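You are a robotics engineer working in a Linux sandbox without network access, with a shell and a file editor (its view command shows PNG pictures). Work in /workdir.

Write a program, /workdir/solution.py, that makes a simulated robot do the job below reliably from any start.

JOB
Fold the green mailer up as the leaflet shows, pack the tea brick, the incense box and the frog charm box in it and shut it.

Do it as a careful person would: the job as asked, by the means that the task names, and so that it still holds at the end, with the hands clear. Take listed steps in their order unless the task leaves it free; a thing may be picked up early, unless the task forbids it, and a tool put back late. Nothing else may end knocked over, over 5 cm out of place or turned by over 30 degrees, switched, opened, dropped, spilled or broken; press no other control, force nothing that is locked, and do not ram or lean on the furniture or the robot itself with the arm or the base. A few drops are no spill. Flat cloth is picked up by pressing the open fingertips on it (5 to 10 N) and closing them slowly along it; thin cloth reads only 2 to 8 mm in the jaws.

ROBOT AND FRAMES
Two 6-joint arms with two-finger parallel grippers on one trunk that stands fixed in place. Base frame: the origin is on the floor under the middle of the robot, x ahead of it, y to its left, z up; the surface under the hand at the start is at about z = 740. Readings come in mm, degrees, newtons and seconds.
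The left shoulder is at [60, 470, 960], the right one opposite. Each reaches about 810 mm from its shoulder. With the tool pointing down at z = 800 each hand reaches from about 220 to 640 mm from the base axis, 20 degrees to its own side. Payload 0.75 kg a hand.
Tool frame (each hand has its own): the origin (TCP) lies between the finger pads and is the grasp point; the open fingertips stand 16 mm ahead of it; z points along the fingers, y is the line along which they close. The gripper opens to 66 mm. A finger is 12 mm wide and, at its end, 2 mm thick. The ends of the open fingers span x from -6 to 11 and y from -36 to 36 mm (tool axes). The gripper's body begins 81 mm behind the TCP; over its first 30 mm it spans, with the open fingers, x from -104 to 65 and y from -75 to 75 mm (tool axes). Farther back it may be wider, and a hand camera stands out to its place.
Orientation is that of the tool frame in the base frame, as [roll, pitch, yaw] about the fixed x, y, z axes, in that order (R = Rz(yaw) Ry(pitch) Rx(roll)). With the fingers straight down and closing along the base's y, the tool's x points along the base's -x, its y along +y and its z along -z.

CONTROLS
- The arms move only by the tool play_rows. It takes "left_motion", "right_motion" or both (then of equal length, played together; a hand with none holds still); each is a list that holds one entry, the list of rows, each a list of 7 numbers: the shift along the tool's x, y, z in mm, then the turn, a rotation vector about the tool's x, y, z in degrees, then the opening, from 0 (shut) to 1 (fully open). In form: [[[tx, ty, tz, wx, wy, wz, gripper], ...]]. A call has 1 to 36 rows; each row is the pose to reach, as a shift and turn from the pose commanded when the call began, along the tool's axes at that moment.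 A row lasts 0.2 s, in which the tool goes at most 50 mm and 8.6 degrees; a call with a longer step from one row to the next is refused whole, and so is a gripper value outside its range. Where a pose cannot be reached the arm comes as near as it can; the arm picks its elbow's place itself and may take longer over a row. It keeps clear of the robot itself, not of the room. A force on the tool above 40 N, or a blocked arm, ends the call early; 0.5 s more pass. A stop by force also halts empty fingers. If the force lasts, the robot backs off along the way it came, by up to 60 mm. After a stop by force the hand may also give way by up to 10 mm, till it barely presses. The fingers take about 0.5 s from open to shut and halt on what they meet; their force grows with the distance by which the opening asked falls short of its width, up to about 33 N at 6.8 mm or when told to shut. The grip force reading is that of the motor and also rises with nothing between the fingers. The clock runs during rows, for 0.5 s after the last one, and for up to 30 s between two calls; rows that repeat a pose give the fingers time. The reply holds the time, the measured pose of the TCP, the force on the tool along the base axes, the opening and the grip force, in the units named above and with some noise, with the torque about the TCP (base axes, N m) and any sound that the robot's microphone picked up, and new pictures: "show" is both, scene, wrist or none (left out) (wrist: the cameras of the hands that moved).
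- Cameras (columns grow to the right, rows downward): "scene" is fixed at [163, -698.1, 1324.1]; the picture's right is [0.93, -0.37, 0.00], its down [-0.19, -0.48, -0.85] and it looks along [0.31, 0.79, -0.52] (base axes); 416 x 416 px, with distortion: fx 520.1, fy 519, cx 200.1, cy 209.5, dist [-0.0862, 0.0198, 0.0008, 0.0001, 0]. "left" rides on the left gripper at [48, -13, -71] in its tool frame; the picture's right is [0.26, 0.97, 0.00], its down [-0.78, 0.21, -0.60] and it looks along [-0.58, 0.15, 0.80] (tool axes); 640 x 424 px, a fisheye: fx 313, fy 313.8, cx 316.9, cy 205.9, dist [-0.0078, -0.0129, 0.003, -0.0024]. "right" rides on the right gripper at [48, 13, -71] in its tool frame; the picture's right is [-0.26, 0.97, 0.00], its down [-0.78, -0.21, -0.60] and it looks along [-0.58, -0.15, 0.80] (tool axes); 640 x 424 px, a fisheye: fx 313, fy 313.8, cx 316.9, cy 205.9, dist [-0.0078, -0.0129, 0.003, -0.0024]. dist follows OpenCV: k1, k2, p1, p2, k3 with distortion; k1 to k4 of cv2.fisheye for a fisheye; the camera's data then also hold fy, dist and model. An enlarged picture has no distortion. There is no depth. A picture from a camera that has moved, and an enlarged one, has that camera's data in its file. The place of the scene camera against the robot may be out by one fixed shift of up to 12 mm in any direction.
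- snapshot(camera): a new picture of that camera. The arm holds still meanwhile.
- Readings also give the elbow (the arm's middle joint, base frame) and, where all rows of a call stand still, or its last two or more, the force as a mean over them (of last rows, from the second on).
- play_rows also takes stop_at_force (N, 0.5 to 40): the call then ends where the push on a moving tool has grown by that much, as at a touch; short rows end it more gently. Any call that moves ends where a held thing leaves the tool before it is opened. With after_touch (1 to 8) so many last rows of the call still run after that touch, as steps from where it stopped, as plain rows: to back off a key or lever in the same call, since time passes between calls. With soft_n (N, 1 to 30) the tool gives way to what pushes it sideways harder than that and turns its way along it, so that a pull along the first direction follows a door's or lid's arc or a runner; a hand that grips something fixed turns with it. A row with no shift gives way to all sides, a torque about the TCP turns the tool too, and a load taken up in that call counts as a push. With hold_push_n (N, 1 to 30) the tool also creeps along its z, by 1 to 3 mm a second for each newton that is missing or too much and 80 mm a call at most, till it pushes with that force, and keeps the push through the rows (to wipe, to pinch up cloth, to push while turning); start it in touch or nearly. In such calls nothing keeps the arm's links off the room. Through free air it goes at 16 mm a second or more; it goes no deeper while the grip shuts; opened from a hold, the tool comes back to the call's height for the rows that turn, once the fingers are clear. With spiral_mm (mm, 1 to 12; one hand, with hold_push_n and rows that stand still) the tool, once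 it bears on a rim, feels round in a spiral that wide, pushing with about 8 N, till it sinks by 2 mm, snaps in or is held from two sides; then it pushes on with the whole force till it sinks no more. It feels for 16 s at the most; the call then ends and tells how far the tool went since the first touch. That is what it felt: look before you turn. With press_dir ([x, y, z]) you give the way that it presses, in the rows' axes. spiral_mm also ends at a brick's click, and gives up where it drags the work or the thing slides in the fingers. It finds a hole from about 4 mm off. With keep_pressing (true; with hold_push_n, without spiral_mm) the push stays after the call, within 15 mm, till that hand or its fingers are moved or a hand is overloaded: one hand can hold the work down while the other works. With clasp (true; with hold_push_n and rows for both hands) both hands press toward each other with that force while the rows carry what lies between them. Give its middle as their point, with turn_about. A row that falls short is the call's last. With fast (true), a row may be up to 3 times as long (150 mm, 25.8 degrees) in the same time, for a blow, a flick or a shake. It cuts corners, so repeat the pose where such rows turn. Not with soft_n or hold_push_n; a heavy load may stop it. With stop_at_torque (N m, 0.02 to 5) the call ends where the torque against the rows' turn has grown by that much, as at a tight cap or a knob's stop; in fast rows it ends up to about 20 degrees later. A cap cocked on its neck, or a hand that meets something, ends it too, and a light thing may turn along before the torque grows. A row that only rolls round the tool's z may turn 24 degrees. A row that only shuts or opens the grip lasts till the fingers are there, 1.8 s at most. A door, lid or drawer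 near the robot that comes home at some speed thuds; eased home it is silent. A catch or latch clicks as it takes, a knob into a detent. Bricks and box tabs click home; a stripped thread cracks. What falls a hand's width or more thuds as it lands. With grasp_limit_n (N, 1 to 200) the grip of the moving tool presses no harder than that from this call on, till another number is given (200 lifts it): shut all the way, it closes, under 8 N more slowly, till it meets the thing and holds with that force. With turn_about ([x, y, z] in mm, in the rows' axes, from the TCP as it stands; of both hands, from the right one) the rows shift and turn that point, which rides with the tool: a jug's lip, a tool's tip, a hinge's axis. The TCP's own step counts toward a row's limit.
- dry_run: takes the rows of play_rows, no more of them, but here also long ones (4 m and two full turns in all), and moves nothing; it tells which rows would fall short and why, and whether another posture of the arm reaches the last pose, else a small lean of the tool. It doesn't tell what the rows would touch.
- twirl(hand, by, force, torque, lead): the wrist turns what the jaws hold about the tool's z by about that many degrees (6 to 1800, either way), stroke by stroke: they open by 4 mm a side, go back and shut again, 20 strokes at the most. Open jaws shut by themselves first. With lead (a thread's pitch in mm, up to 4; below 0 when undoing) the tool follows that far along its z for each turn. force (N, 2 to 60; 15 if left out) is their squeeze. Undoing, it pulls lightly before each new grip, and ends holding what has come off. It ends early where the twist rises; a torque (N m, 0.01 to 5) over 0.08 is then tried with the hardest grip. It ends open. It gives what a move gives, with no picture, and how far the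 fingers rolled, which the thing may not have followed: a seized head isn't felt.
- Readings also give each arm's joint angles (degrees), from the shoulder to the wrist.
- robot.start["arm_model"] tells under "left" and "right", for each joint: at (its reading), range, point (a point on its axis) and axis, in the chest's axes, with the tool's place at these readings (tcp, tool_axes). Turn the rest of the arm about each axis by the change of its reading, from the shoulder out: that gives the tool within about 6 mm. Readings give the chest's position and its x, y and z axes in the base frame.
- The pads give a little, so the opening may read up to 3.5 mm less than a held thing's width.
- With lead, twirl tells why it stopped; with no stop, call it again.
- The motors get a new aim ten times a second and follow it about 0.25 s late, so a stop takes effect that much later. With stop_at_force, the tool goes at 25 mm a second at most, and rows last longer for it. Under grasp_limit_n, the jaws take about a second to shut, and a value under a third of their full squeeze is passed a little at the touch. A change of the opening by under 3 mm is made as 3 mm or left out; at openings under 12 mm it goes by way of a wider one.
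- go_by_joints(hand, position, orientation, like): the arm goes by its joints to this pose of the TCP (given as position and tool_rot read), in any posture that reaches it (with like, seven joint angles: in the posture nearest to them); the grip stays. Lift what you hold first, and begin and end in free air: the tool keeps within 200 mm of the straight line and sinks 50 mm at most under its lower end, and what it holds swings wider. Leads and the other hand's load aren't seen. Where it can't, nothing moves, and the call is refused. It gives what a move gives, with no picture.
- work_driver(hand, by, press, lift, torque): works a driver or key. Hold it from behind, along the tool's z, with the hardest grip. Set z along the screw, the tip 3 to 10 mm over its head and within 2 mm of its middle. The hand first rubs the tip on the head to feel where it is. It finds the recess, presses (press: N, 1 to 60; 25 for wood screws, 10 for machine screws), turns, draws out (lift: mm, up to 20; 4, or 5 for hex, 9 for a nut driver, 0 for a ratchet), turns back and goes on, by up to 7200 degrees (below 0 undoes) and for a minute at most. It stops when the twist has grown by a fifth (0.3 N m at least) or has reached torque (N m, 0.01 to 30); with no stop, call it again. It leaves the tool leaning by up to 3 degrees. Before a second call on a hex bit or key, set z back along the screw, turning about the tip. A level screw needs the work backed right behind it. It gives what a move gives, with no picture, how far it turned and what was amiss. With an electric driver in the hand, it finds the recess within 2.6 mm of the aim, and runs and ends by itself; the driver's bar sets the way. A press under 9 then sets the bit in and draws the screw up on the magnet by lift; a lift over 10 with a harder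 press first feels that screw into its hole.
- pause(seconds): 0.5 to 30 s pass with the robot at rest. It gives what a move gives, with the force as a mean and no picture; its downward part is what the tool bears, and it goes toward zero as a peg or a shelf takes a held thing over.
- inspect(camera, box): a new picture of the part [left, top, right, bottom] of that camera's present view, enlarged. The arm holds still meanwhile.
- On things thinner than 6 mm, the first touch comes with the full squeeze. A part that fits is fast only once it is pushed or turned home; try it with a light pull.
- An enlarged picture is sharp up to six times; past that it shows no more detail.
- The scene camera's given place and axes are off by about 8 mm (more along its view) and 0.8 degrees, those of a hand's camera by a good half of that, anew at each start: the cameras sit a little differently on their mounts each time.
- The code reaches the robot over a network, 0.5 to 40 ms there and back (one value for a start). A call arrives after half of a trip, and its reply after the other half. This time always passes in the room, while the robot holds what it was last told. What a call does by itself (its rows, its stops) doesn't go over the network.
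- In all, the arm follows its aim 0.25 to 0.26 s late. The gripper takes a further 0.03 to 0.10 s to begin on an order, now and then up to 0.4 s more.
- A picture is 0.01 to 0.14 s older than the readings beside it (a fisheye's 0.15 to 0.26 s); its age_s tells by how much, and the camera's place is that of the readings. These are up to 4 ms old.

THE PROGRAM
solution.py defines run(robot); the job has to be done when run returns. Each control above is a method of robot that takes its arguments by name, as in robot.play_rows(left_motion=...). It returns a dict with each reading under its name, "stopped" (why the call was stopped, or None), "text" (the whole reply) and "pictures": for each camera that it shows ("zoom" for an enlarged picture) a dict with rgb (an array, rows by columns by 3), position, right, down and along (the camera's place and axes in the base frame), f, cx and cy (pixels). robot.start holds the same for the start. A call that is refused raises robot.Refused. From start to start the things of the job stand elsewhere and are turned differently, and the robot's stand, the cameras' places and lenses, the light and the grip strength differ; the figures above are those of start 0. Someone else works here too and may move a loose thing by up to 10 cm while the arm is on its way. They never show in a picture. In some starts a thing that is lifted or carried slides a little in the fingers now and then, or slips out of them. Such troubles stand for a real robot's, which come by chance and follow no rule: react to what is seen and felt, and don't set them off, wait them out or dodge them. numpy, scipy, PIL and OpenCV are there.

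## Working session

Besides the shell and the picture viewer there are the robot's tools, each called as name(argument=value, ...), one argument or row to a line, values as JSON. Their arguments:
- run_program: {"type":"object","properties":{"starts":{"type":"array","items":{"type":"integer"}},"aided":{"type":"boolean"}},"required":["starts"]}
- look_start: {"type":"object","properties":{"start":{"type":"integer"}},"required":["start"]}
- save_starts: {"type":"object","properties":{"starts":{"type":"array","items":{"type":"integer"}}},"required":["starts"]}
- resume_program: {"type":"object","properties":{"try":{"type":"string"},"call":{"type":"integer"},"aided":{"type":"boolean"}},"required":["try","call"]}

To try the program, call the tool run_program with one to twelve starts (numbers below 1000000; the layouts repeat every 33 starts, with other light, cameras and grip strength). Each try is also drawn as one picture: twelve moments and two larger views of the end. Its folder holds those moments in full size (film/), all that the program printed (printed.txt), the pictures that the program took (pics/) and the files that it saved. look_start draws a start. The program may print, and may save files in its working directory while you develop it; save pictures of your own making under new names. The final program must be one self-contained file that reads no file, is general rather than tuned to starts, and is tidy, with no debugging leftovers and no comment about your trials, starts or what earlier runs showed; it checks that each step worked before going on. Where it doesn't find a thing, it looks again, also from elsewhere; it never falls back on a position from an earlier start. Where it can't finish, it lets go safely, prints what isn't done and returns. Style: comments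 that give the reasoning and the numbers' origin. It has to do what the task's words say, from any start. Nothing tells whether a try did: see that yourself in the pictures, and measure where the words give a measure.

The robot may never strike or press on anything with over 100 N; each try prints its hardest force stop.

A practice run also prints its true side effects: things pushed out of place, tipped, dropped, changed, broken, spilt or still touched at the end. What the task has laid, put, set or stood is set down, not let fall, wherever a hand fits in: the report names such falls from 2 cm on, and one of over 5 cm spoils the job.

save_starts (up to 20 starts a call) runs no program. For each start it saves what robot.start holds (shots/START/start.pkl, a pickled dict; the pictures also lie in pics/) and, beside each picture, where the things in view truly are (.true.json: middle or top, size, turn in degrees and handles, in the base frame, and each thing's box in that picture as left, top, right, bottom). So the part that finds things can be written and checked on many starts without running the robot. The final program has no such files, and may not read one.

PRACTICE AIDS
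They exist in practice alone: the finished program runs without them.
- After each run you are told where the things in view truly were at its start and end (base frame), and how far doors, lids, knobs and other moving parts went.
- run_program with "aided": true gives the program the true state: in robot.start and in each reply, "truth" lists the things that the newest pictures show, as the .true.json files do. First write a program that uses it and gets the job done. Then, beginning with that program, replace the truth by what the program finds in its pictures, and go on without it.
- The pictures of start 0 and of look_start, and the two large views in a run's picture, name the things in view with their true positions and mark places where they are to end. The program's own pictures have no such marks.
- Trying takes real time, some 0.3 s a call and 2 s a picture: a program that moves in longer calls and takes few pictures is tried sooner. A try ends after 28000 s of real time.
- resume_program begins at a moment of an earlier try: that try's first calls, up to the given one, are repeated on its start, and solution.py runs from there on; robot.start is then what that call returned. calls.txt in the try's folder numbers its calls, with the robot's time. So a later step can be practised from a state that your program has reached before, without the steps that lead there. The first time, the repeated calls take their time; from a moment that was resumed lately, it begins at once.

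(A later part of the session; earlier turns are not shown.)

View /workdir/tmp/s.png

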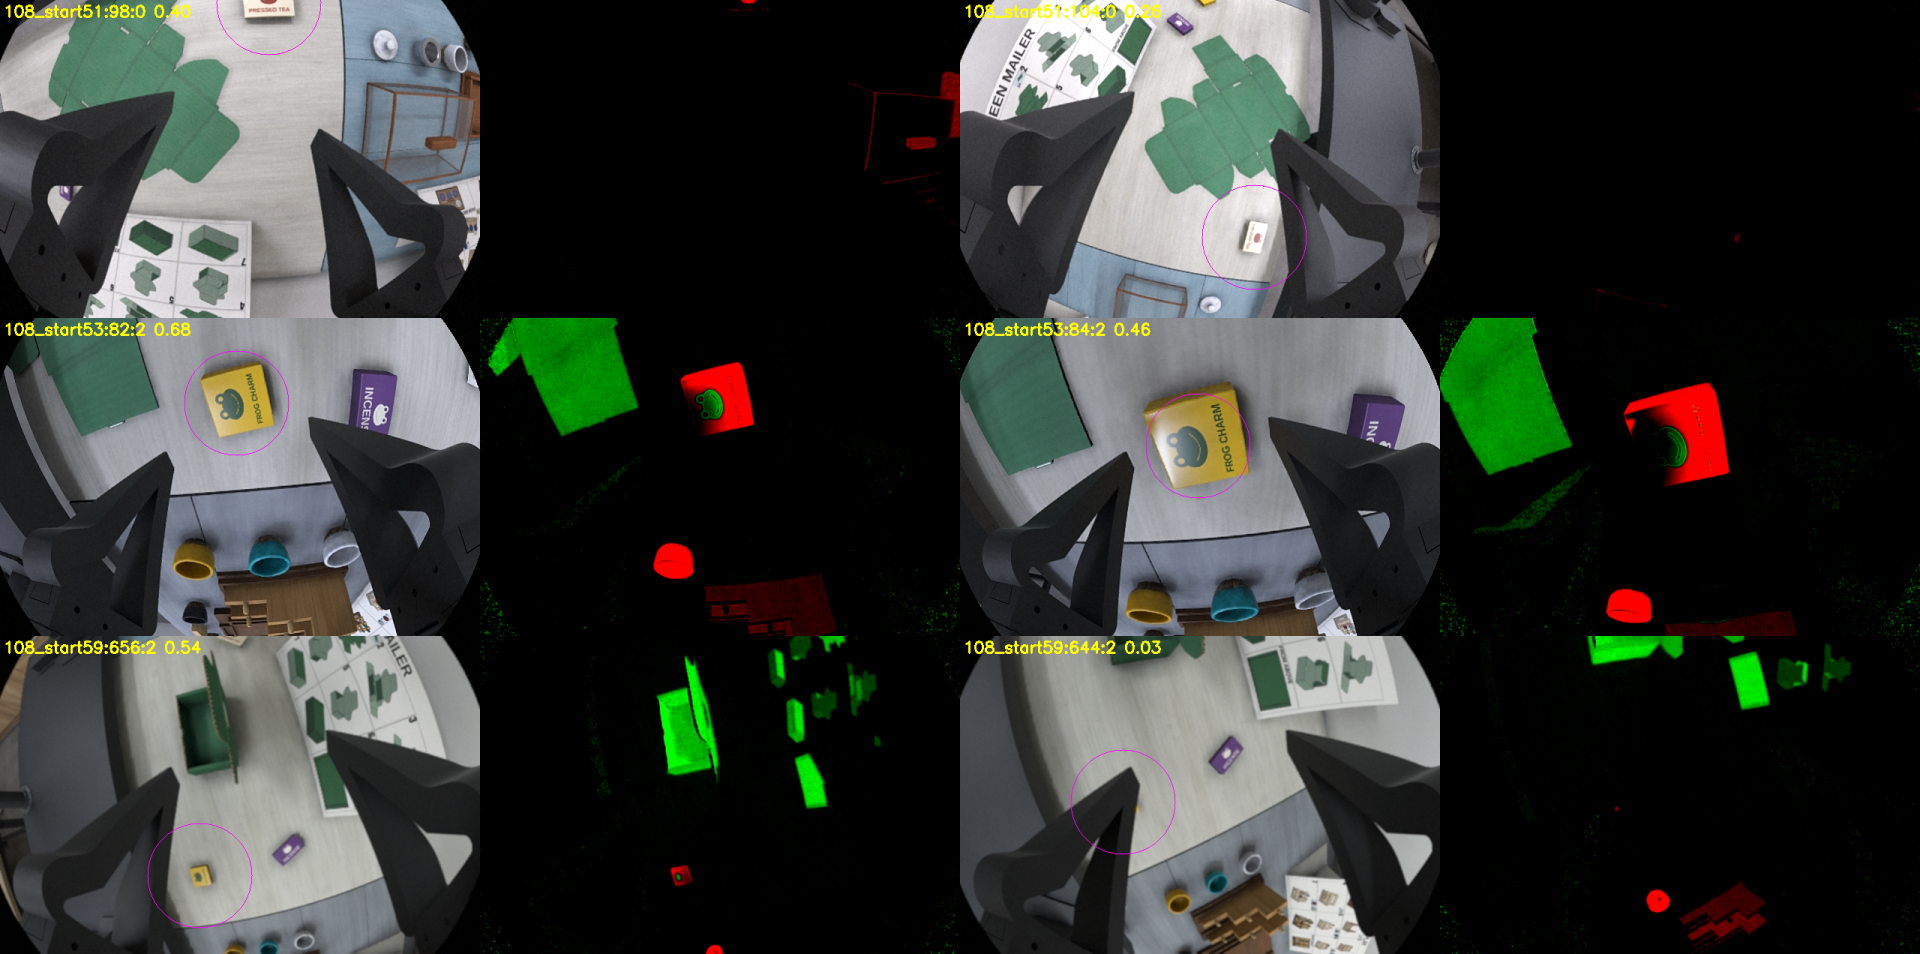

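```bash
cd /workdir; export OMP_NUM_THREADS=1; cat src/b_arm.py; cat > dev/cover.py <<'E'
exec(open('/workdir/dev/ds.py').read())
L=pickle.load(open('/workdir/runs/108_start51/log.pkl','rb'))
class R: start=L[0]
b=Job(R); a=b.arms[1]
P=[e['pictures']['left'] for e in L if e['control']=='snapshot' and 'left' in e['pictures'] and e['arm'][1]['gap']>64]
free=np.percentile([developed(p)['bright'] for p in P[:14]],85,axis=0)>.5
free=cv2.erode(np.uint8(free),np.ones((9,9)),borderValue=0)
Image.fromarray(free*255).save('/workdir/tmp/free.png')
a.__dict__.update(L[-1]['arm'][1]); p0=P[0]
xs,ys=np.arange(270,631,30),np.arange(60,421,30)
G=np.array([(x,y,757.) for x in xs for y in ys]); C=np.array([(dx,dy,0) for dx in(-35,0,35) for dy in(-35,0,35)])
def cover(q):
    cam=a.camera(p0,vec(*q)); pts=(G[:,None]+C).reshape(-1,3)
    ok=(sample(np.float32(free),project(cam,pts),0)>.5).reshape(len(G),-1).all(1)
    d=cam['position']-G; r=np.linalg.norm(d,axis=1)
    return ok*(313/r*np.sqrt(d[:,2]/r))
def show(qs):
    c=np.array([cover(q) for q in qs]); n=(c>.8).sum(0).reshape(len(xs),-1)
    print('    y',*ys)
    for x,row in zip(xs,n): print(x,' ',*['%3d'%k for k in row])
if __name__=='__main__':
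    show(b.SEARCH)
    for q in b.SEARCH: print(q,a.camera(p0,vec(*q))['position'],a.pose(vec(*q))[0])
E
python3 dev/cover.py
```

```text
# ---------------------------------------------------------------------------------------------------------------
# Arms and hands

# The hand in its tool frame, measured in the cameras' pictures. A finger tapers: for each z, its least and
# greatest x and its thickness. The blocks are the finger rail, the motor, the two cameras and the wrist.
TIP = vec(3.5, 0, 16)
FINGER = np.array([(-72, -23, 24, 31), (-62, -23, 24, 31), (-50, -31, 32, 27), (-41, -27, 28, 26), (-29, -22, 21, 23),
                   (-14, -14.5, 16, 16.5), (4, -6, 11, 8), (10, -2.5, 8, 4.5), (16, .5, 6.5, 1.5)])
BLOCKS = np.array([[(-30, -79, -98), (30, 79, -72)], [(-42, -36, -135), (35, 36, -72)],
                   [(35, -24, -92), (63, 24, -70)], [(-118, -23, -130), (-75, 23, -97)],
                   [(-85, -20, -136), (-40, 20, -110)], [(-30, -30, -230), (30, 30, -135)]], float)
# The trunk's deck overhangs the near edge of the table: how far it juts out, and its lower and upper side.
DECK = (175, 815, 855)


def block_points(low, high, spacing=12):
    axes = [np.linspace(a, b, int((b - a) / spacing) + 2) for a, b in zip(low, high)]
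    points = np.stack(np.meshgrid(*axes, indexing='ij'), -1).reshape(-1, 3)
    return points[((points == low) | (points == high)).any(1)]


BODY_POINTS = np.vstack([block_points(*block) for block in BLOCKS])
FINGER_POINTS = np.array([(x, y, z) for z, a, b, t in FINGER for x in np.linspace(a, b, 4) for y in (0, t / 2, t)])


def hand_points(tcp, axes, grip):
    finger = FINGER_POINTS + 33 * grip * Y
    return np.vstack([finger, finger * [1, -1, 1], BODY_POINTS]) @ axes.T + tcp


def hand_distance(tcp, axes, grip, points):
    """How near the given points come to a hand; 0 where one is inside it, and 50 at most."""
    local = (points - tcp) @ axes
    local = local[(np.abs(local + (28, 0, 107)) < (140, 130, 173)).all(1)]
    if not len(local):
        return 50.0
    outside = np.maximum(np.abs(local - BLOCKS.mean(1)[:, None]) - np.diff(BLOCKS, axis=1) / 2, 0)
    body = np.sqrt(np.einsum('bpk,bpk->bp', outside, outside).min())
    x, y, z = local[:, 0], np.abs(local[:, 1]) - 33 * grip, local[:, 2]
    low, high, thick = (np.interp(z, FINGER[:, 0], FINGER[:, k]) for k in (1, 2, 3))
    gaps = np.c_[.9 * np.maximum(low - x, x - high), np.maximum(-y, .9 * (y - thick)), np.maximum(z - 16, -72 - z)]
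    return min(body, np.linalg.norm(np.maximum(gaps, 0), axis=1).min(), 50.0)


def deck_distance(points):
    front, low, high = DECK
    above = np.maximum(points[:, 2] - high, low - points[:, 2])
    return np.hypot(np.maximum(points[:, 0] - front, 0), np.maximum(above, 0)).min()


def leaflet_distance(points):
    """The leaflet leans back by 30 degrees behind the work, so the hands keep on this side of such a plane."""
    return ((580 - points[:, 0]) * cos(30) + (points[:, 2] - TABLE) * sin(30)).min()


def clutter_distance(points):
    """Other people's things stand at the table's two ends, up to 130 mm high."""
    return np.maximum(330 - np.abs(points[:, 1]), points[:, 2] - TABLE - 130).min()


class Arm:
    """One arm: its kinematics, its calibration and what it was last told."""

    REAL = [0, 1, 3, 4, 5, 6]  # the third of the seven joints listed is fixed

    def __init__(self, start, name):
        model = start['arm_model'][name]
        points = np.array(model['point'])[self.REAL]
        self.name, self.sign = name, 1 if name == 'left' else -1
        self.limits = np.array(model['range'])[self.REAL]
        self.shoulder = points[1] + np.round(start['chest position'])
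        upper = points[2] - points[1]
        self.upper, self.fore = norm(upper), norm(points[4] - points[2])
        self.reach = norm(model['tcp'] - points[4])
        self.kink = atan2(norm(upper[:2]), upper[2]) - model['at'][1]
        # What the readings are off by: six joint zeros, the arm's foot, the camera's place and its turn.
        self.errors = np.zeros(15)
        self.read(start)
        self.goal, self.sent = self.q.copy(), self.q.copy()
        self.grip, self.push = self.gap / 66, NONE
        self.load = None  # the item that it carries
        # For the posture from which it watches the mailer: what its camera is still off by, and where it sees
        # green that is not the mailer's.
        self.watch_error, self.other_green = np.zeros(6), None

    def chain(self, q):
        """TCP, tool axes, and a point and the axis of each joint."""
        waist = rz(-self.sign * q[0])
        forearm = waist @ ry(q[1] + q[2])
        rolled = forearm @ rz(-self.sign * q[3])
        tool = rolled @ ry(q[4]) @ rz(-self.sign * q[5])
        elbow = self.shoulder + self.upper * waist @ vec(sin(q[1] + self.kink), 0, cos(q[1] + self.kink))
        wrist = elbow + self.fore * forearm[:, 2]
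        points = np.array([self.shoulder, self.shoulder, elbow, wrist, wrist, wrist])
        axes = np.array([-self.sign * UP, waist[:, 1], waist[:, 1], -self.sign * forearm[:, 2], rolled[:, 1],
                         -self.sign * tool[:, 2]])
        return wrist + self.reach * tool[:, 2], tool, points, axes

    def jacobian(self, q):
        tcp, _, points, axes = self.chain(q)
        return np.vstack([np.radians(np.cross(axes, tcp - points).T), axes.T])

    def read(self, reply):
        """Take the readings over. The pose is given more finely than the joints, so it refines them."""
        if self.name + '_position' not in reply:
            return
        q = np.array(reply[self.name + '_joint angles'])[self.REAL]
        tcp, tool = self.chain(q)[:2]
        seen = Rotation.from_euler('xyz', reply[self.name + '_tool_rot'], degrees=True).as_matrix()
        miss = np.r_[reply[self.name + '_position'] - tcp, turn_of(seen @ tool.T)]
        weight = vec(10, 10, 10, 20, 20, 20)
        system = np.vstack([self.jacobian(q) * weight[:, None], 30 * np.eye(6)])
        self.q = q + np.linalg.lstsq(system, np.r_[miss * weight, np.zeros(6)], rcond=None)[0]
        self.gap = reply[self.name + '_finger_gap']
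        self.force = np.array(reply[self.name + '_wrist_force'])

    def pose(self, q, errors=None):
        """Where the TCP and its axes truly are when the joints read q."""
        errors = self.errors if errors is None else errors
        tcp, tool = self.chain(q + errors[:6])[:2]
        return tcp + errors[6:9], tool

    def postures(self, tcp, tool):
        """The joint readings that give this true pose: none, or the wrist bent either way."""
        to_wrist = tcp - self.errors[6:9] - self.reach * tool[:, 2] - self.shoulder
        span, bearing = norm(to_wrist), atan2(to_wrist[1], to_wrist[0])
        if span > self.upper + self.fore - 2 or span < 100:
            return []
        slope = atan2(norm(to_wrist[:2]), to_wrist[2])
        upper = slope - np.degrees(np.arccos((self.upper ** 2 + span ** 2 - self.fore ** 2) / (2 * self.upper * span)))
        fore = slope + np.degrees(np.arccos((self.fore ** 2 + span ** 2 - self.upper ** 2) / (2 * self.fore * span)))
        rest = (rz(bearing) @ ry(fore)).T @ tool
        roll, bend = atan2(rest[1, 2], rest[0, 2]), atan2(norm(rest[:2, 2]), rest[2, 2])
        spin = atan2(rest[2, 1], -rest[2, 0])
        found = [vec(-self.sign * bearing, upper - self.kink, fore - upper + self.kink, -self.sign * wrap(roll + half),
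                     way * bend, -self.sign * wrap(spin + half)) - self.errors[:6] for half, way in ((0, 1), (180, -1))]
        return [q for q in found if self.margin(q) > 1]

    def margin(self, q):
        return min((q - self.limits[:, 0]).min(), (self.limits[:, 1] - q).min())

    def ease(self, q):
        """Degrees to spare before a joint's stop, or the stretched elbow or wrist, where control gets poor."""
        return min(self.margin(q) + 15, abs(q[4]), q[2] - self.kink)

    def command(self, q, heading):
        """The joints to ask for so that the soft arm is at q and exerts self.push, its joints going the ways `heading`.

        Sag, friction band and stiffness (N m per degree) are fitted to the gap between commands and readings.
        """
        tcp, _, points, axes = self.chain(q)
        at_wrist, at_tcp = (-(np.cross(p - points, UP) * axes).sum(1) for p in (points[4], tcp))
        sag = vec(0, -1.22 * at_wrist[1] / 400, -.33 * at_wrist[2] / 250, -.0023 * at_tcp[3], -.001 * at_tcp[4], 0)
        band = vec(.18, 1.05 * at_wrist[1] / 400, .4 * at_wrist[2] / 250, .15, .25, .15)
        torque = np.cross(axes, tcp - points) @ self.push / 1000
        # Under load the friction is less sure, so a lead that would take from the push is left out.
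        heading = np.where(heading * torque < -.3, 0, heading)
        return q + sag + band * heading + torque / vec(2.6, 3.8, 6.2, 1.1, 2.2, .5)

    def camera(self, picture, q, errors=None):
        """A picture of the hand's camera, with the camera put where it truly was."""
        errors = self.errors if errors is None else errors
        (read_at, read_axes), (at, axes) = self.chain(q)[:2], self.pose(q, errors)
        change = axes @ turn(errors[12:]) @ read_axes.T
        place = at + axes @ (read_axes.T @ (picture['position'] - read_at) + errors[9:12])
        return dict(picture, position=place, **{k: change @ picture[k] for k in ('right', 'down', 'along')})


    y 60 90 120 150 180 210 240 270 300 330 360 390 420
270     3   0   0   0   0   0   0   0   0   0   0   0   0
300     3   0   0   0   0   0   0   0   0   0   0   0   0
330     3   3   0   0   0   0   0   0   0   0   0   0   0
360     3   3   1   0   0   0   0   0   0   0   0   0   0
390     3   3   3   0   0   0   0   0   0   0   0   0   0
420     3   3   3   3   0   0   0   0   0   0   0   0   0
450     0   3   3   3   3   0   0   0   0   0   0   0   0
480     0   0   3   3   3   3   0   0   0   0   0   0   0
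510     0   0   0   0   2   3   3   1   0   0   0   0   0
540     0   0   0   0   0   0   0   0   0   0   0   0   0
570     0   0   0   0   0   0   0   0   0   0   0   0   0
600     0   0   0   0   0   0   0   0   0   0   0   0   0
630     0   0   0   0   0   0   0   0   0   0   0   0   0
(42, -26, 120, -4, 51, 129) [ 312.6  222.6 1051. ] [ 318.6  250.6 1075.3]
(30, 17, 74, 6, 101, 11) [ 312.6  220.1 1045.7] [ 402.2  247.2 1030.6]
(23, 20, 47, 34, 90, 120) [ 318.   221.2 1046. ] [ 478.4  170.3 1191.9]
```

```bash
cd /workdir; export OMP_NUM_THREADS=1; python3 - <<'E'
s=open('dev/cover.py').read()
s=s.replace("cam=a.camera(p0,vec(*q)); pts","cam=camera(q); pts").replace("a.camera(p0,vec(*q))['position']","camera(q)['position']")
s=s.replace("def cover(q):","""def camera(q):
    tcp,R=a.pose(vec(*q))
    return dict(p0,position=tcp+R@vec(48,-13,-71),right=R@vec(.26,.97,0),down=R@vec(-.78,.21,-.6),along=R@vec(-.58,.15,.8))
def cover(q):""")
open('dev/cover.py','w').write(s)
E
python3 dev/cover.py
python3 - <<'E'
import json,glob
import numpy as np
P=[]
for f in glob.glob('/workdir/shots/*/pics/*scene*.true.json'):
    d=json.load(open(f)); d=d if isinstance(d,list) else d.get('things',d)
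    for t in d:
        if t['name'] in('tea brick','incense box','frog charm box'): P.append(t['centre'][:2])
P=np.abs(P); print(len(P),P.min(0),P.max(0),np.percentile(P,[5,50,95],axis=0))
E
```

```text
    y 60 90 120 150 180 210 240 270 300 330 360 390 420
270     0   0   0   0   0   0   0   0   0   0   0   0   0
300     0   0   0   0   0   0   0   0   0   0   0   0   0
330     0   0   0   1   1   1   1   1   1   1   1   0   0
360     0   0   1   1   1   1   1   1   1   1   1   0   0
390     0   0   0   0   1   1   1   1   1   1   1   0   0
420     0   0   0   0   1   1   1   1   1   1   1   0   0
450     0   0   0   0   1   1   1   1   1   1   0   0   0
480     0   0   0   0   1   1   1   1   1   0   0   0   0
510     0   0   0   0   0   0   0   0   0   0   0   0   0
540     0   0   0   0   0   0   0   0   0   0   0   0   0
570     0   0   0   0   0   0   0   0   0   0   0   0   0
600     0   0   0   0   0   0   0   0   0   0   0   0   0
630     0   0   0   0   0   0   0   0   0   0   0   0   0
(42, -26, 120, -4, 51, 129) [ 288.2  232.6 1154.5] [ 318.6  250.6 1075.3]
(30, 17, 74, 6, 101, 11) [ 368.8  252.4 1110.4] [ 402.2  247.2 1030.6]
(23, 20, 47, 34, 90, 120) [ 482.3  181.9 1277.7] [ 478.4  170.3 1191.9]
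99 [293.  41.] [615. 419.] [[340.9 136.9]
 [488.  257. ]
 [611.1 354.2]]
```

```bash
cd /workdir; export OMP_NUM_THREADS=1; cat > dev/cover2.py <<'E'
__name__='x'
exec(open('/workdir/dev/cover.py').read())
xs,ys=np.arange(280,631,25),np.arange(30,421,30)
G=np.array([(x,y,757.) for x in xs for y in ys]); C=np.array([(dx,dy,0) for dx in(-25,0,25) for dy in(-25,0,25)])
cloud=np.vstack([Mailer(396+dx,dy,0,{'back':90,'front':90}).cloud() for dx in(-30,30) for dy in(-30,30)])
dice=np.random.default_rng(1); Q=[];Cv=[]
while len(Q)<6000:
    ax=upright(dice.uniform(0,360),dice.uniform(-35,35),dice.uniform(-35,35)); tcp=vec(dice.uniform(260,600),dice.uniform(100,400),dice.uniform(880,1080))
    for q in a.postures(tcp,ax):
        q=np.round(q)
        if a.ease(q)>32 and q[4]>30 and a.room(q,1) if 0 else (a.ease(q)>32 and q[4]>30 and b.room(a,q,1,cloud)>40):
            Q.append(q); Cv.append(cover(q))
Q=np.array(Q); Cv=np.array(Cv); good=np.clip((Cv-.6)/.35,0,1)
def val(S): 
    s=np.sort(good[S],0)[::-1]; return (s[0]+.4*s[1]).mean()
for n in (4,5,6):
    best=None
    for rep in range(3):
        S=list(dice.integers(len(Q),size=n))
        for it in range(5):
            for k in range(n):
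                rest=np.sort(good[S[:k]+S[k+1:]],0)[::-1]
                top=np.maximum(rest[0],good); sec=np.maximum(np.minimum(rest[0],good),rest[1])
                S[k]=int(np.argmax((top+.4*sec).mean(1)))
        if best is None or val(S)>val(best): best=list(S)
    best.sort(key=lambda k:-good[k].mean())
    print(n,'%.3f'%val(best),[tuple(int(v) for v in Q[k]) for k in best],'uncovered',(Cv[best].max(0)<.75).sum(),'single',((Cv[best]>.75).sum(0)==1).sum(),'of',len(G),['%.2f'%good[k].mean() for k in best])
    if n==5: show(Q[best])
E
time python3 dev/cover2.py
```

```text
4 1.186 [(27, 19, 92, 31, 56, 73), (28, 43, 51, 8, 105, -19), (39, 2, 114, 20, 34, 130), (40, 11, 113, -51, 66, -96)] uncovered 2 single 58 of 210 ['0.45', '0.40', '0.39', '0.39']
5 1.267 [(27, 19, 92, 31, 56, 73), (42, 25, 75, -23, 78, -130), (36, 18, 104, -45, 59, -124), (39, 2, 114, 20, 34, 130), (21, 2, 122, -43, 37, -113)] uncovered 1 single 33 of 210 ['0.45', '0.42', '0.42', '0.39', '0.35']
    y 30 60 90 120 150 180 210 240 270 300 330 360 390 420
280     1   1   1   1   1   1   2   1   1   1   2   2   2   1
305     1   1   1   1   1   3   2   1   2   2   3   2   2   2
330     1   1   1   2   3   3   2   2   4   3   3   2   2   2
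355     1   2   2   3   3   2   2   3   4   3   3   2   2   2
380     1   2   2   3   2   2   2   2   3   3   3   3   2   2
405     1   2   2   2   2   2   2   2   3   3   3   2   2   2
430     1   2   2   2   2   2   2   2   2   2   3   2   2   2
455     1   2   2   2   2   2   2   2   2   1   3   3   2   2
480     2   2   2   1   2   2   2   2   2   1   3   4   3   2
505     3   3   2   2   3   2   2   2   2   2   3   4   3   2
530     2   3   3   3   3   3   3   3   3   3   3   4   3   2
555     2   3   2   2   2   3   3   3   3   3   2   2   2   2
580     2   2   1   1   2   2   3   3   3   3   2   2   2   2
605     1   1   1   1   2   1   1   3   3   3   2   1   1   1
630     0   1   1   0   1   1   1   2   1   1   1   1   1   1
6 1.326 [(16, 13, 104, 36, 36, 89), (27, 19, 92, 31, 56, 73), (26, 9, 107, 20, 77, -9), (21, 2, 122, -43, 37, -113), (43, 17, 96, 23, 70, 11), (21, 35, 77, 22, 47, 153)] uncovered 0 single 22 of 210 ['0.48', '0.45', '0.36', '0.35', '0.32', '0.29']
real	0m9.259s
user	0m8.884s
sys	0m0.253s
```

```bash
cd /workdir; export OMP_NUM_THREADS=1; cat dev/ed.py; cat > tmp/e.py <<'E'
exec(open('/workdir/dev/ed.py').read())
rep('d_see.py','''def hue_layer(''','''def lid_by_print(pictures, mailer):
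    """A lid that is nearly shut lies within the box's outline, so its edges tell little. Its print tells more: seen
    from two sides, it falls on the same spots only at the right angle. Gives how alike they are there, and the angle."""
    x, y = np.mgrid[LID + 8:TUCK - 8, -70:70]

    def likeness(angle):
        axes, shift = mailer.changed({'lid': angle}).placements()['lid']
        points = np.c_[x.ravel(), y.ravel(), np.zeros(x.size)] @ axes.T + shift
        faces = [sample(picture['bright'], project(picture, points).reshape(*x.shape, 2)) for picture in pictures]
        return np.corrcoef([(face - cv2.GaussianBlur(face, (0, 0), 10)).ravel() for face in faces])[0, 1]
    return max((likeness(angle), angle) for angle in range(45, 97))


def hue_layer(''')
E
python3 tmp/e.py; python3 - <<'E'
s=open('dev/lidst.py').read()
s=s.replace("k['true'][3]['lid']<50 or k['true'][3][('wing',1)]<60","len(k['creases'])>6 or e['n']<560")
s=s[:s.index("        r=likes")]+"        print(d[5:],e['n'],'true %.0f est %.0f'%(k['true'][3]['lid'],k['est'][3]['lid']),'%.2f %d'%lid_by_print(pics,Mailer(*k['est'])),end=' | ')\n    print()\n"
open('dev/lidst.py','w').write(s)
E
python3 dev/lidst.py runs/108_start{49,61} runs/104_start* 2>&1 | sed 's/10._start[0-9]* //g' | tail -50
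```

```text
# ed.py : rep(file, old, new) with a check that old occurs once
def rep(f,old,new):
    p='/workdir/src/'+f; s=open(p).read(); assert s.count(old)==1,(f,s.count(old),old[:60]); open(p,'w').write(s.replace(old,new))
def cut(f,start,end,new):
    p='/workdir/src/'+f; s=open(p).read(); assert s.count(start)==1,(f,s.count(start),start[:60]); a=s.index(start); b=s.index(end,a) if end else len(s); open(p,'w').write(s[:a]+new+s[b:])
584 true 1 est 1 0.13 65 | 599 true 2 est 2 0.13 66 | 636 true 1 est 1 0.13 58 | 654 true 0 est 0 0.12 82 | 672 true 1 est 1 0.13 82 | 723 true 83 est 83 0.98 91 | 739 true 84 est 84 0.98 91 | 757 true 84 est 84 0.98 91 | 775 true 84 est 84 0.98 91 | 791 true 84 est 84 0.98 91 | 808 true 84 est 84 0.98 91 | 
607 true 1 est 1 0.11 68 | 626 true 1 est 1 0.12 68 | 677 true 88 est 88 0.98 91 | 
593 true 2 est 2 0.09 89 | 616 true 3 est 3 0.09 92 | 635 true 0 est 0 0.14 66 | 650 true -1 est -1 0.10 52 | 679 true 79 est 62 0.29 81 | 
613 true 2 est 2 0.42 96 | 646 true 2 est 2 0.40 96 | 679 true 2 est 2 0.39 96 | 
586 true 2 est 2 0.42 92 | 613 true 1 est 1 0.41 89 | 640 true 1 est 1 0.43 93 | 
611 true 1 est 1 0.10 89 | 634 true 2 est 2 0.10 89 | 650 true -1 est -1 0.09 89 | 670 true -1 est -1 0.11 52 | 695 true 88 est 88 0.98 91 | 
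584 true 1 est 1 0.16 79 | 611 true 2 est 2 0.17 80 | 638 true 2 est 2 0.18 80 | 
596 true 1 est 1 0.12 79 | 623 true 1 est 1 0.12 79 | 650 true 1 est 1 0.12 79 | 
583 true 1 est 1 0.09 85 | 598 true 1 est 1 0.08 86 | 614 true -1 est -1 0.14 52 | 633 true -1 est -1 0.17 51 | 643 true -2 est 2 0.12 83 | 
611 true 1 est 1 0.15 80 | 640 true 2 est 2 0.15 80 | 669 true 2 est 2 0.15 80 | 
```

```bash
cd /workdir; export OMP_NUM_THREADS=1; python3 dev/relook.py 104_start34 679
```

```text
679 est 564 -220 -58 was 829 10 -52 true 570 -232 -114 mis 5388 cpu 5.8 front=125 back=51 lid=96 tuck=100 W+=97 W-=95
```

```bash
cd /workdir; export OMP_NUM_THREADS=1; cat > tmp/e.py <<'E'
exec(open('/workdir/dev/ed.py').read())
rep('k_look.py','''        guesses = [self.mailer, *self.earlier]
        self.mailer, misfit = track_mailer([*map(self.watch, free), *pictures], guesses, self.creases)
''','''        guesses, views = [self.mailer, *self.earlier], list(map(self.watch, free))
        self.mailer, misfit = track_mailer([*views, *pictures], guesses, self.creases)
        if len(views) == 2 and self.packed == self.items:
            likeness, angle = lid_by_print(views, self.mailer)
            if likeness > .6:
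                self.mailer = self.mailer.changed({'lid': angle})
''')
cut('k_look.py','    def sees(','    def find_items','''    def sees(self, item, picture, around, reach, least=.58):
        """Whether the item shows in the picture, noting where. Other things on the table match by 0.5 at the most.
        Glare or distance may leave less than that, which is still enough just where the item was last."""
        worth, at, yaw = find_item(picture, item, around, reach)
        if item.at is not None and norm((at - item.at)[:2]) < 8:
            least = .3
        self.report_item(item, worth, at, yaw, least)
        if worth > least:
            item.at, item.yaw = at, yaw
            self.things[item.name] = item.cloud()
        return worth > least

''')
rep('k_look.py','self.SEARCH + [self.WATCH] + self.SURVEY[:2]','self.SEARCH')
rep('f_job.py','''    # From these it sees its own half of the table.
    SEARCH = [(42, -26, 120, -4, 51, 129), (30, 17, 74, 6, 101, 11), (23, 20, 47, 34, 90, 120)]
''','''    # From the first of these it sees most of its own half of the table, and from the others all of that from nearer.
    SEARCH = [(42, -26, 120, -4, 51, 129), (39, 2, 114, 20, 34, 130), (27, 19, 92, 31, 56, 73), (30, 17, 74, 6, 101, 11),
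              (42, 25, 75, -23, 78, -130), (36, 18, 104, -45, 59, -124), (21, 2, 122, -43, 37, -113)]
''')
rep('j_plan.py',"self.bent_by(86, 'lid')","self.bent_by(88, 'lid')")
E
python3 tmp/e.py; cd src; cat dry.py t1.py | cut -c1-220; V=0 python3 dry.py t1.py | tail -5; cd ..; grep -v 'choose\|press \[' runs/108_start59/trace.txt | grep -n -B12 -A8 '! \[.*\(force\|stop\)' | cut -c1-220 | head -60
```

```text
# [L=layout] dry.py trial.py : runs a trial without the robot, printing margins per move
import pickle,glob,sys,time,os
open('/workdir/tmp/all%d.py'%os.getpid(),'w').write(src:=''.join(open(f).read() for f in sorted(glob.glob('/workdir/src/[a-s]_*.py'))+['/workdir/src/z_dev.py']+sys.argv[1:2]))
os.rename('/workdir/tmp/all%d.py'%os.getpid(),'/workdir/tmp/all.py')
exec(compile(src,'/workdir/tmp/all.py','exec'))
LAY=pickle.load(open('/workdir/tmp/lay.pkl','rb')); V=int(os.environ.get('V',1))
class Fake:
    start=pickle.load(open('/workdir/shots/14/start.pkl','rb'))
    class Refused(Exception): pass
class Dry(Dev):
    def __init__(s,L):
        super().__init__(Fake); s.T={}; s.lay=LAY[L]; t=s.lay['green mailer']; s.mailer=Mailer(*t['centre'][:2],wrap(t['yaw']+90)); s.acc={}; s.rows=0
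        if M: s.mailer=Mailer(*M)
        s.low={}
        for a in s.arms.values(): a.goal=a.q=a.sent=s.PARK.copy()
    def call(s,c,**k):
        for a in s.arms.values():
            a.q=a.goal.copy(); a.force=-a.push; a.gap=a.grip*66 or (s.want if k.get('grasp_limit_n')==8 or a.load else 55 if k.get('grasp_limit_n',9)<=3 else 2)
        s.locked|={s.side} if s.own.push[2]<-20 and s.aim(s.own).at[2]>65 and s.fold(('side',1))>85 else set(); s.t+=.5+.2*max([len(v[0]) for n,v in k.items() if n.endswith('motion')]+[0]); s.n+=1
        return {'stopped':None,'text':''}
    def photo(s,a): pass
    def by_joints(s,a,q): a.goal=a.q=a.sent=q.copy()
    def play(s,tr,**o):
        for a,rows in tr.items():
            ot=s.arms[-a.sign]; O=hand_points(*ot.pose(ot.goal),ot.grip)
            for q,g,_ in rows:
                p,R=a.pose(q); P=hand_points(p,R,g)
                v=[a.ease(q),deck_distance(P),hand_distance(p,R,g,O) if len(tr)==1 else 60,P[-len(BODY_POINTS):,2].min()-TABLE,leaflet_distance(P),np.abs(P[P[:,2]<TABLE+45,1]).max(initial=0)*-1]
                s.acc[a.name]=np.minimum(s.acc.get(a.name,[999]*6),v)
        super().play(tr,**o)
    def say(s,*w):
        if V or w[0] in('TROUBLE',) or str(w[1:2])=="('aside',)": print(*[round(x,1) if isinstance(x,float) else x for x in w])
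    def report_stage(s,what,stage,tried):
        s.what=what[:3]+what.split()[-1][:4] if what else ''
        if s.acc: s.say('      ease/deck/hand/table/leaf/low y',*[f"{h} {v.round().astype(int)}" for h,v in s.acc.items()]); s.acc={}
        s.say('#',what,s.side,stage,tried,'t',s.t)
    def peek(s,tag=''):
        if V>1: s.report_stage(tag,'','')
    def rehearse(s,a,p):
        r=super().rehearse(a,p)
        if sys._getframe(1).f_code.co_name=='approach': s.low[s.what]=min(s.low.get(s.what,99),round(r[0]))
        return r
    def picture(s,a): pass
    def watch(s,a): pass
    def report_look(s,*a): pass
    def mark(s,n): pass
    def sees(s,i,*a):
        if i.at is None: s.true_item(i)
        s.want=i.size[1]; s.things[i.name]=i.cloud(); return True
    def drag(s,i): a=i.at; super().drag(i); print('drag',i.name,fm(i.at[:2]-a[:2]))
    def true_item(s,i):
        t=s.lay[i.name]; i.at,i.yaw=vec(*t['centre'][:2],TABLE),t['yaw']; s.things[i.name]=i.cloud()
    def tie(s): pass
    def survey(s): pass
track_mailer=lambda p,g,c:(g[0],0)
Ms=eval('['+os.environ.get('M','None')+']'); Ms=Ms if Ms[0] is None or hasattr(Ms[0],'__len__') else [Ms]
for L,M in itertools.product(eval(os.environ.get('L','22')+','),Ms):
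    t=time.time(); b=Dry(L); b.what=''
    try: trial(b); r='ok'
    except Trouble as e: b.report_trouble(e); r='FAIL'
    print('layout',L,M or '',r,'cpu %.0f'%(time.time()-t),'sim %.0f'%b.t,'calls',b.n,*([f'{k}={v}' for k,v in b.low.items() if v<24] if M else []),flush=True)
def trial(b):
    b.survey(); b.tie(); b.find_items()
    b.mark('cal')
    for step in(b.make_room,b.raise_walls,b.fold_ears,b.make_sides,b.pack,b.close_lid):
        step(); b.mark(step.__name__)
     aside tea brick [290. 300. 740.] 90.0
     aside incense box [ 290. -320.  740.] 90.0
     aside frog charm box [ 500. -270.  740.] 0.0
layout 22  ok cpu 45 sim 1597 calls 473
96-228 look 1 0 mis 0 d 2.3 0.9 -0.3 front=86 FE-=-4
97-228 # raising the front wall -1 stage 1 [1] m 406 0 2 front=87 FE+=-13 FE-=-13
98-228 == mark raise_walls t 648.2
99-228 # folding the ears in 1 stage 0 [0] m 406 0 2 
100-231      pin [  6. -40.   3.] [ 0.1  0.2 -1. ] 11.6
101-237 look 1 0 mis 0 d 1.3 -0.2 -0.3 FE+=-11 FE-=-10
102-240    in at 44 54 16 miss -3.4 0.6 -2.6 F -4 2 0 gap 0.0 | oF 2 3 16 | m 402.8 -3.0 2.6 0.0 back=68 BE+=168
103-243 look 1 0 mis 0 d 1.4 0.0 -0.6 back=68 BE+=89
104-243 # folding the ears in 1 stage 1 [1] m 405 -1 3 BE+=90
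105-243 # folding the ears in 1 stage 0 [0] m 405 -1 3 
106-245      pin [  6. -40.   3.] [-0.   0.6 -0.8] 12.5
107-253 look 1 0 mis 0 d 1.7 0.3 -0.4
108:257 ! ['stopped in row 36 (left hand): the force on the tool passed its limit at 40 N (the readings are from after the stop); the commanded pose is now the measured one']
109-259 TROUBLE Trouble('a move was cut short: stopped in row 36 (left hand): the force on the tool passed its limit at 40 N (the readings are from after the stop); the commanded pose is now the measured one') ['<lambda>
110-272 LOOK 2 0 mis 0 d 1.5 0.0 -0.3 FE+=-5 WRONG FE+=4-9
111-272 # folding the ears in 1 stage 0 [1] m 433 -10 -11 back=71 FE+=4
112-272 # sliding the mailer into place 1 stage 0 [0] m 433 -10 -11 
113-272      slide [  0. 175.   4.] [ 0.  0. -1.]
114-273      slide [   0. -175.    4.] [ 0.  0. -1.]
115-277    slid at -71 177 2 miss 0.7 2.1 -1.9 F 10 -1 12 gap 0.0 | oF 1 -4 8 | m 396.0 -1.3 -2.0 0.0 
116-282 look 2 0 mis 0 d 1.5 -0.0 -0.3 FE+=2
```

```bash
cd /workdir/src; ./mk.sh t1.py; cp -r ../src ../dev/src_109
```

```text
(no output)
```

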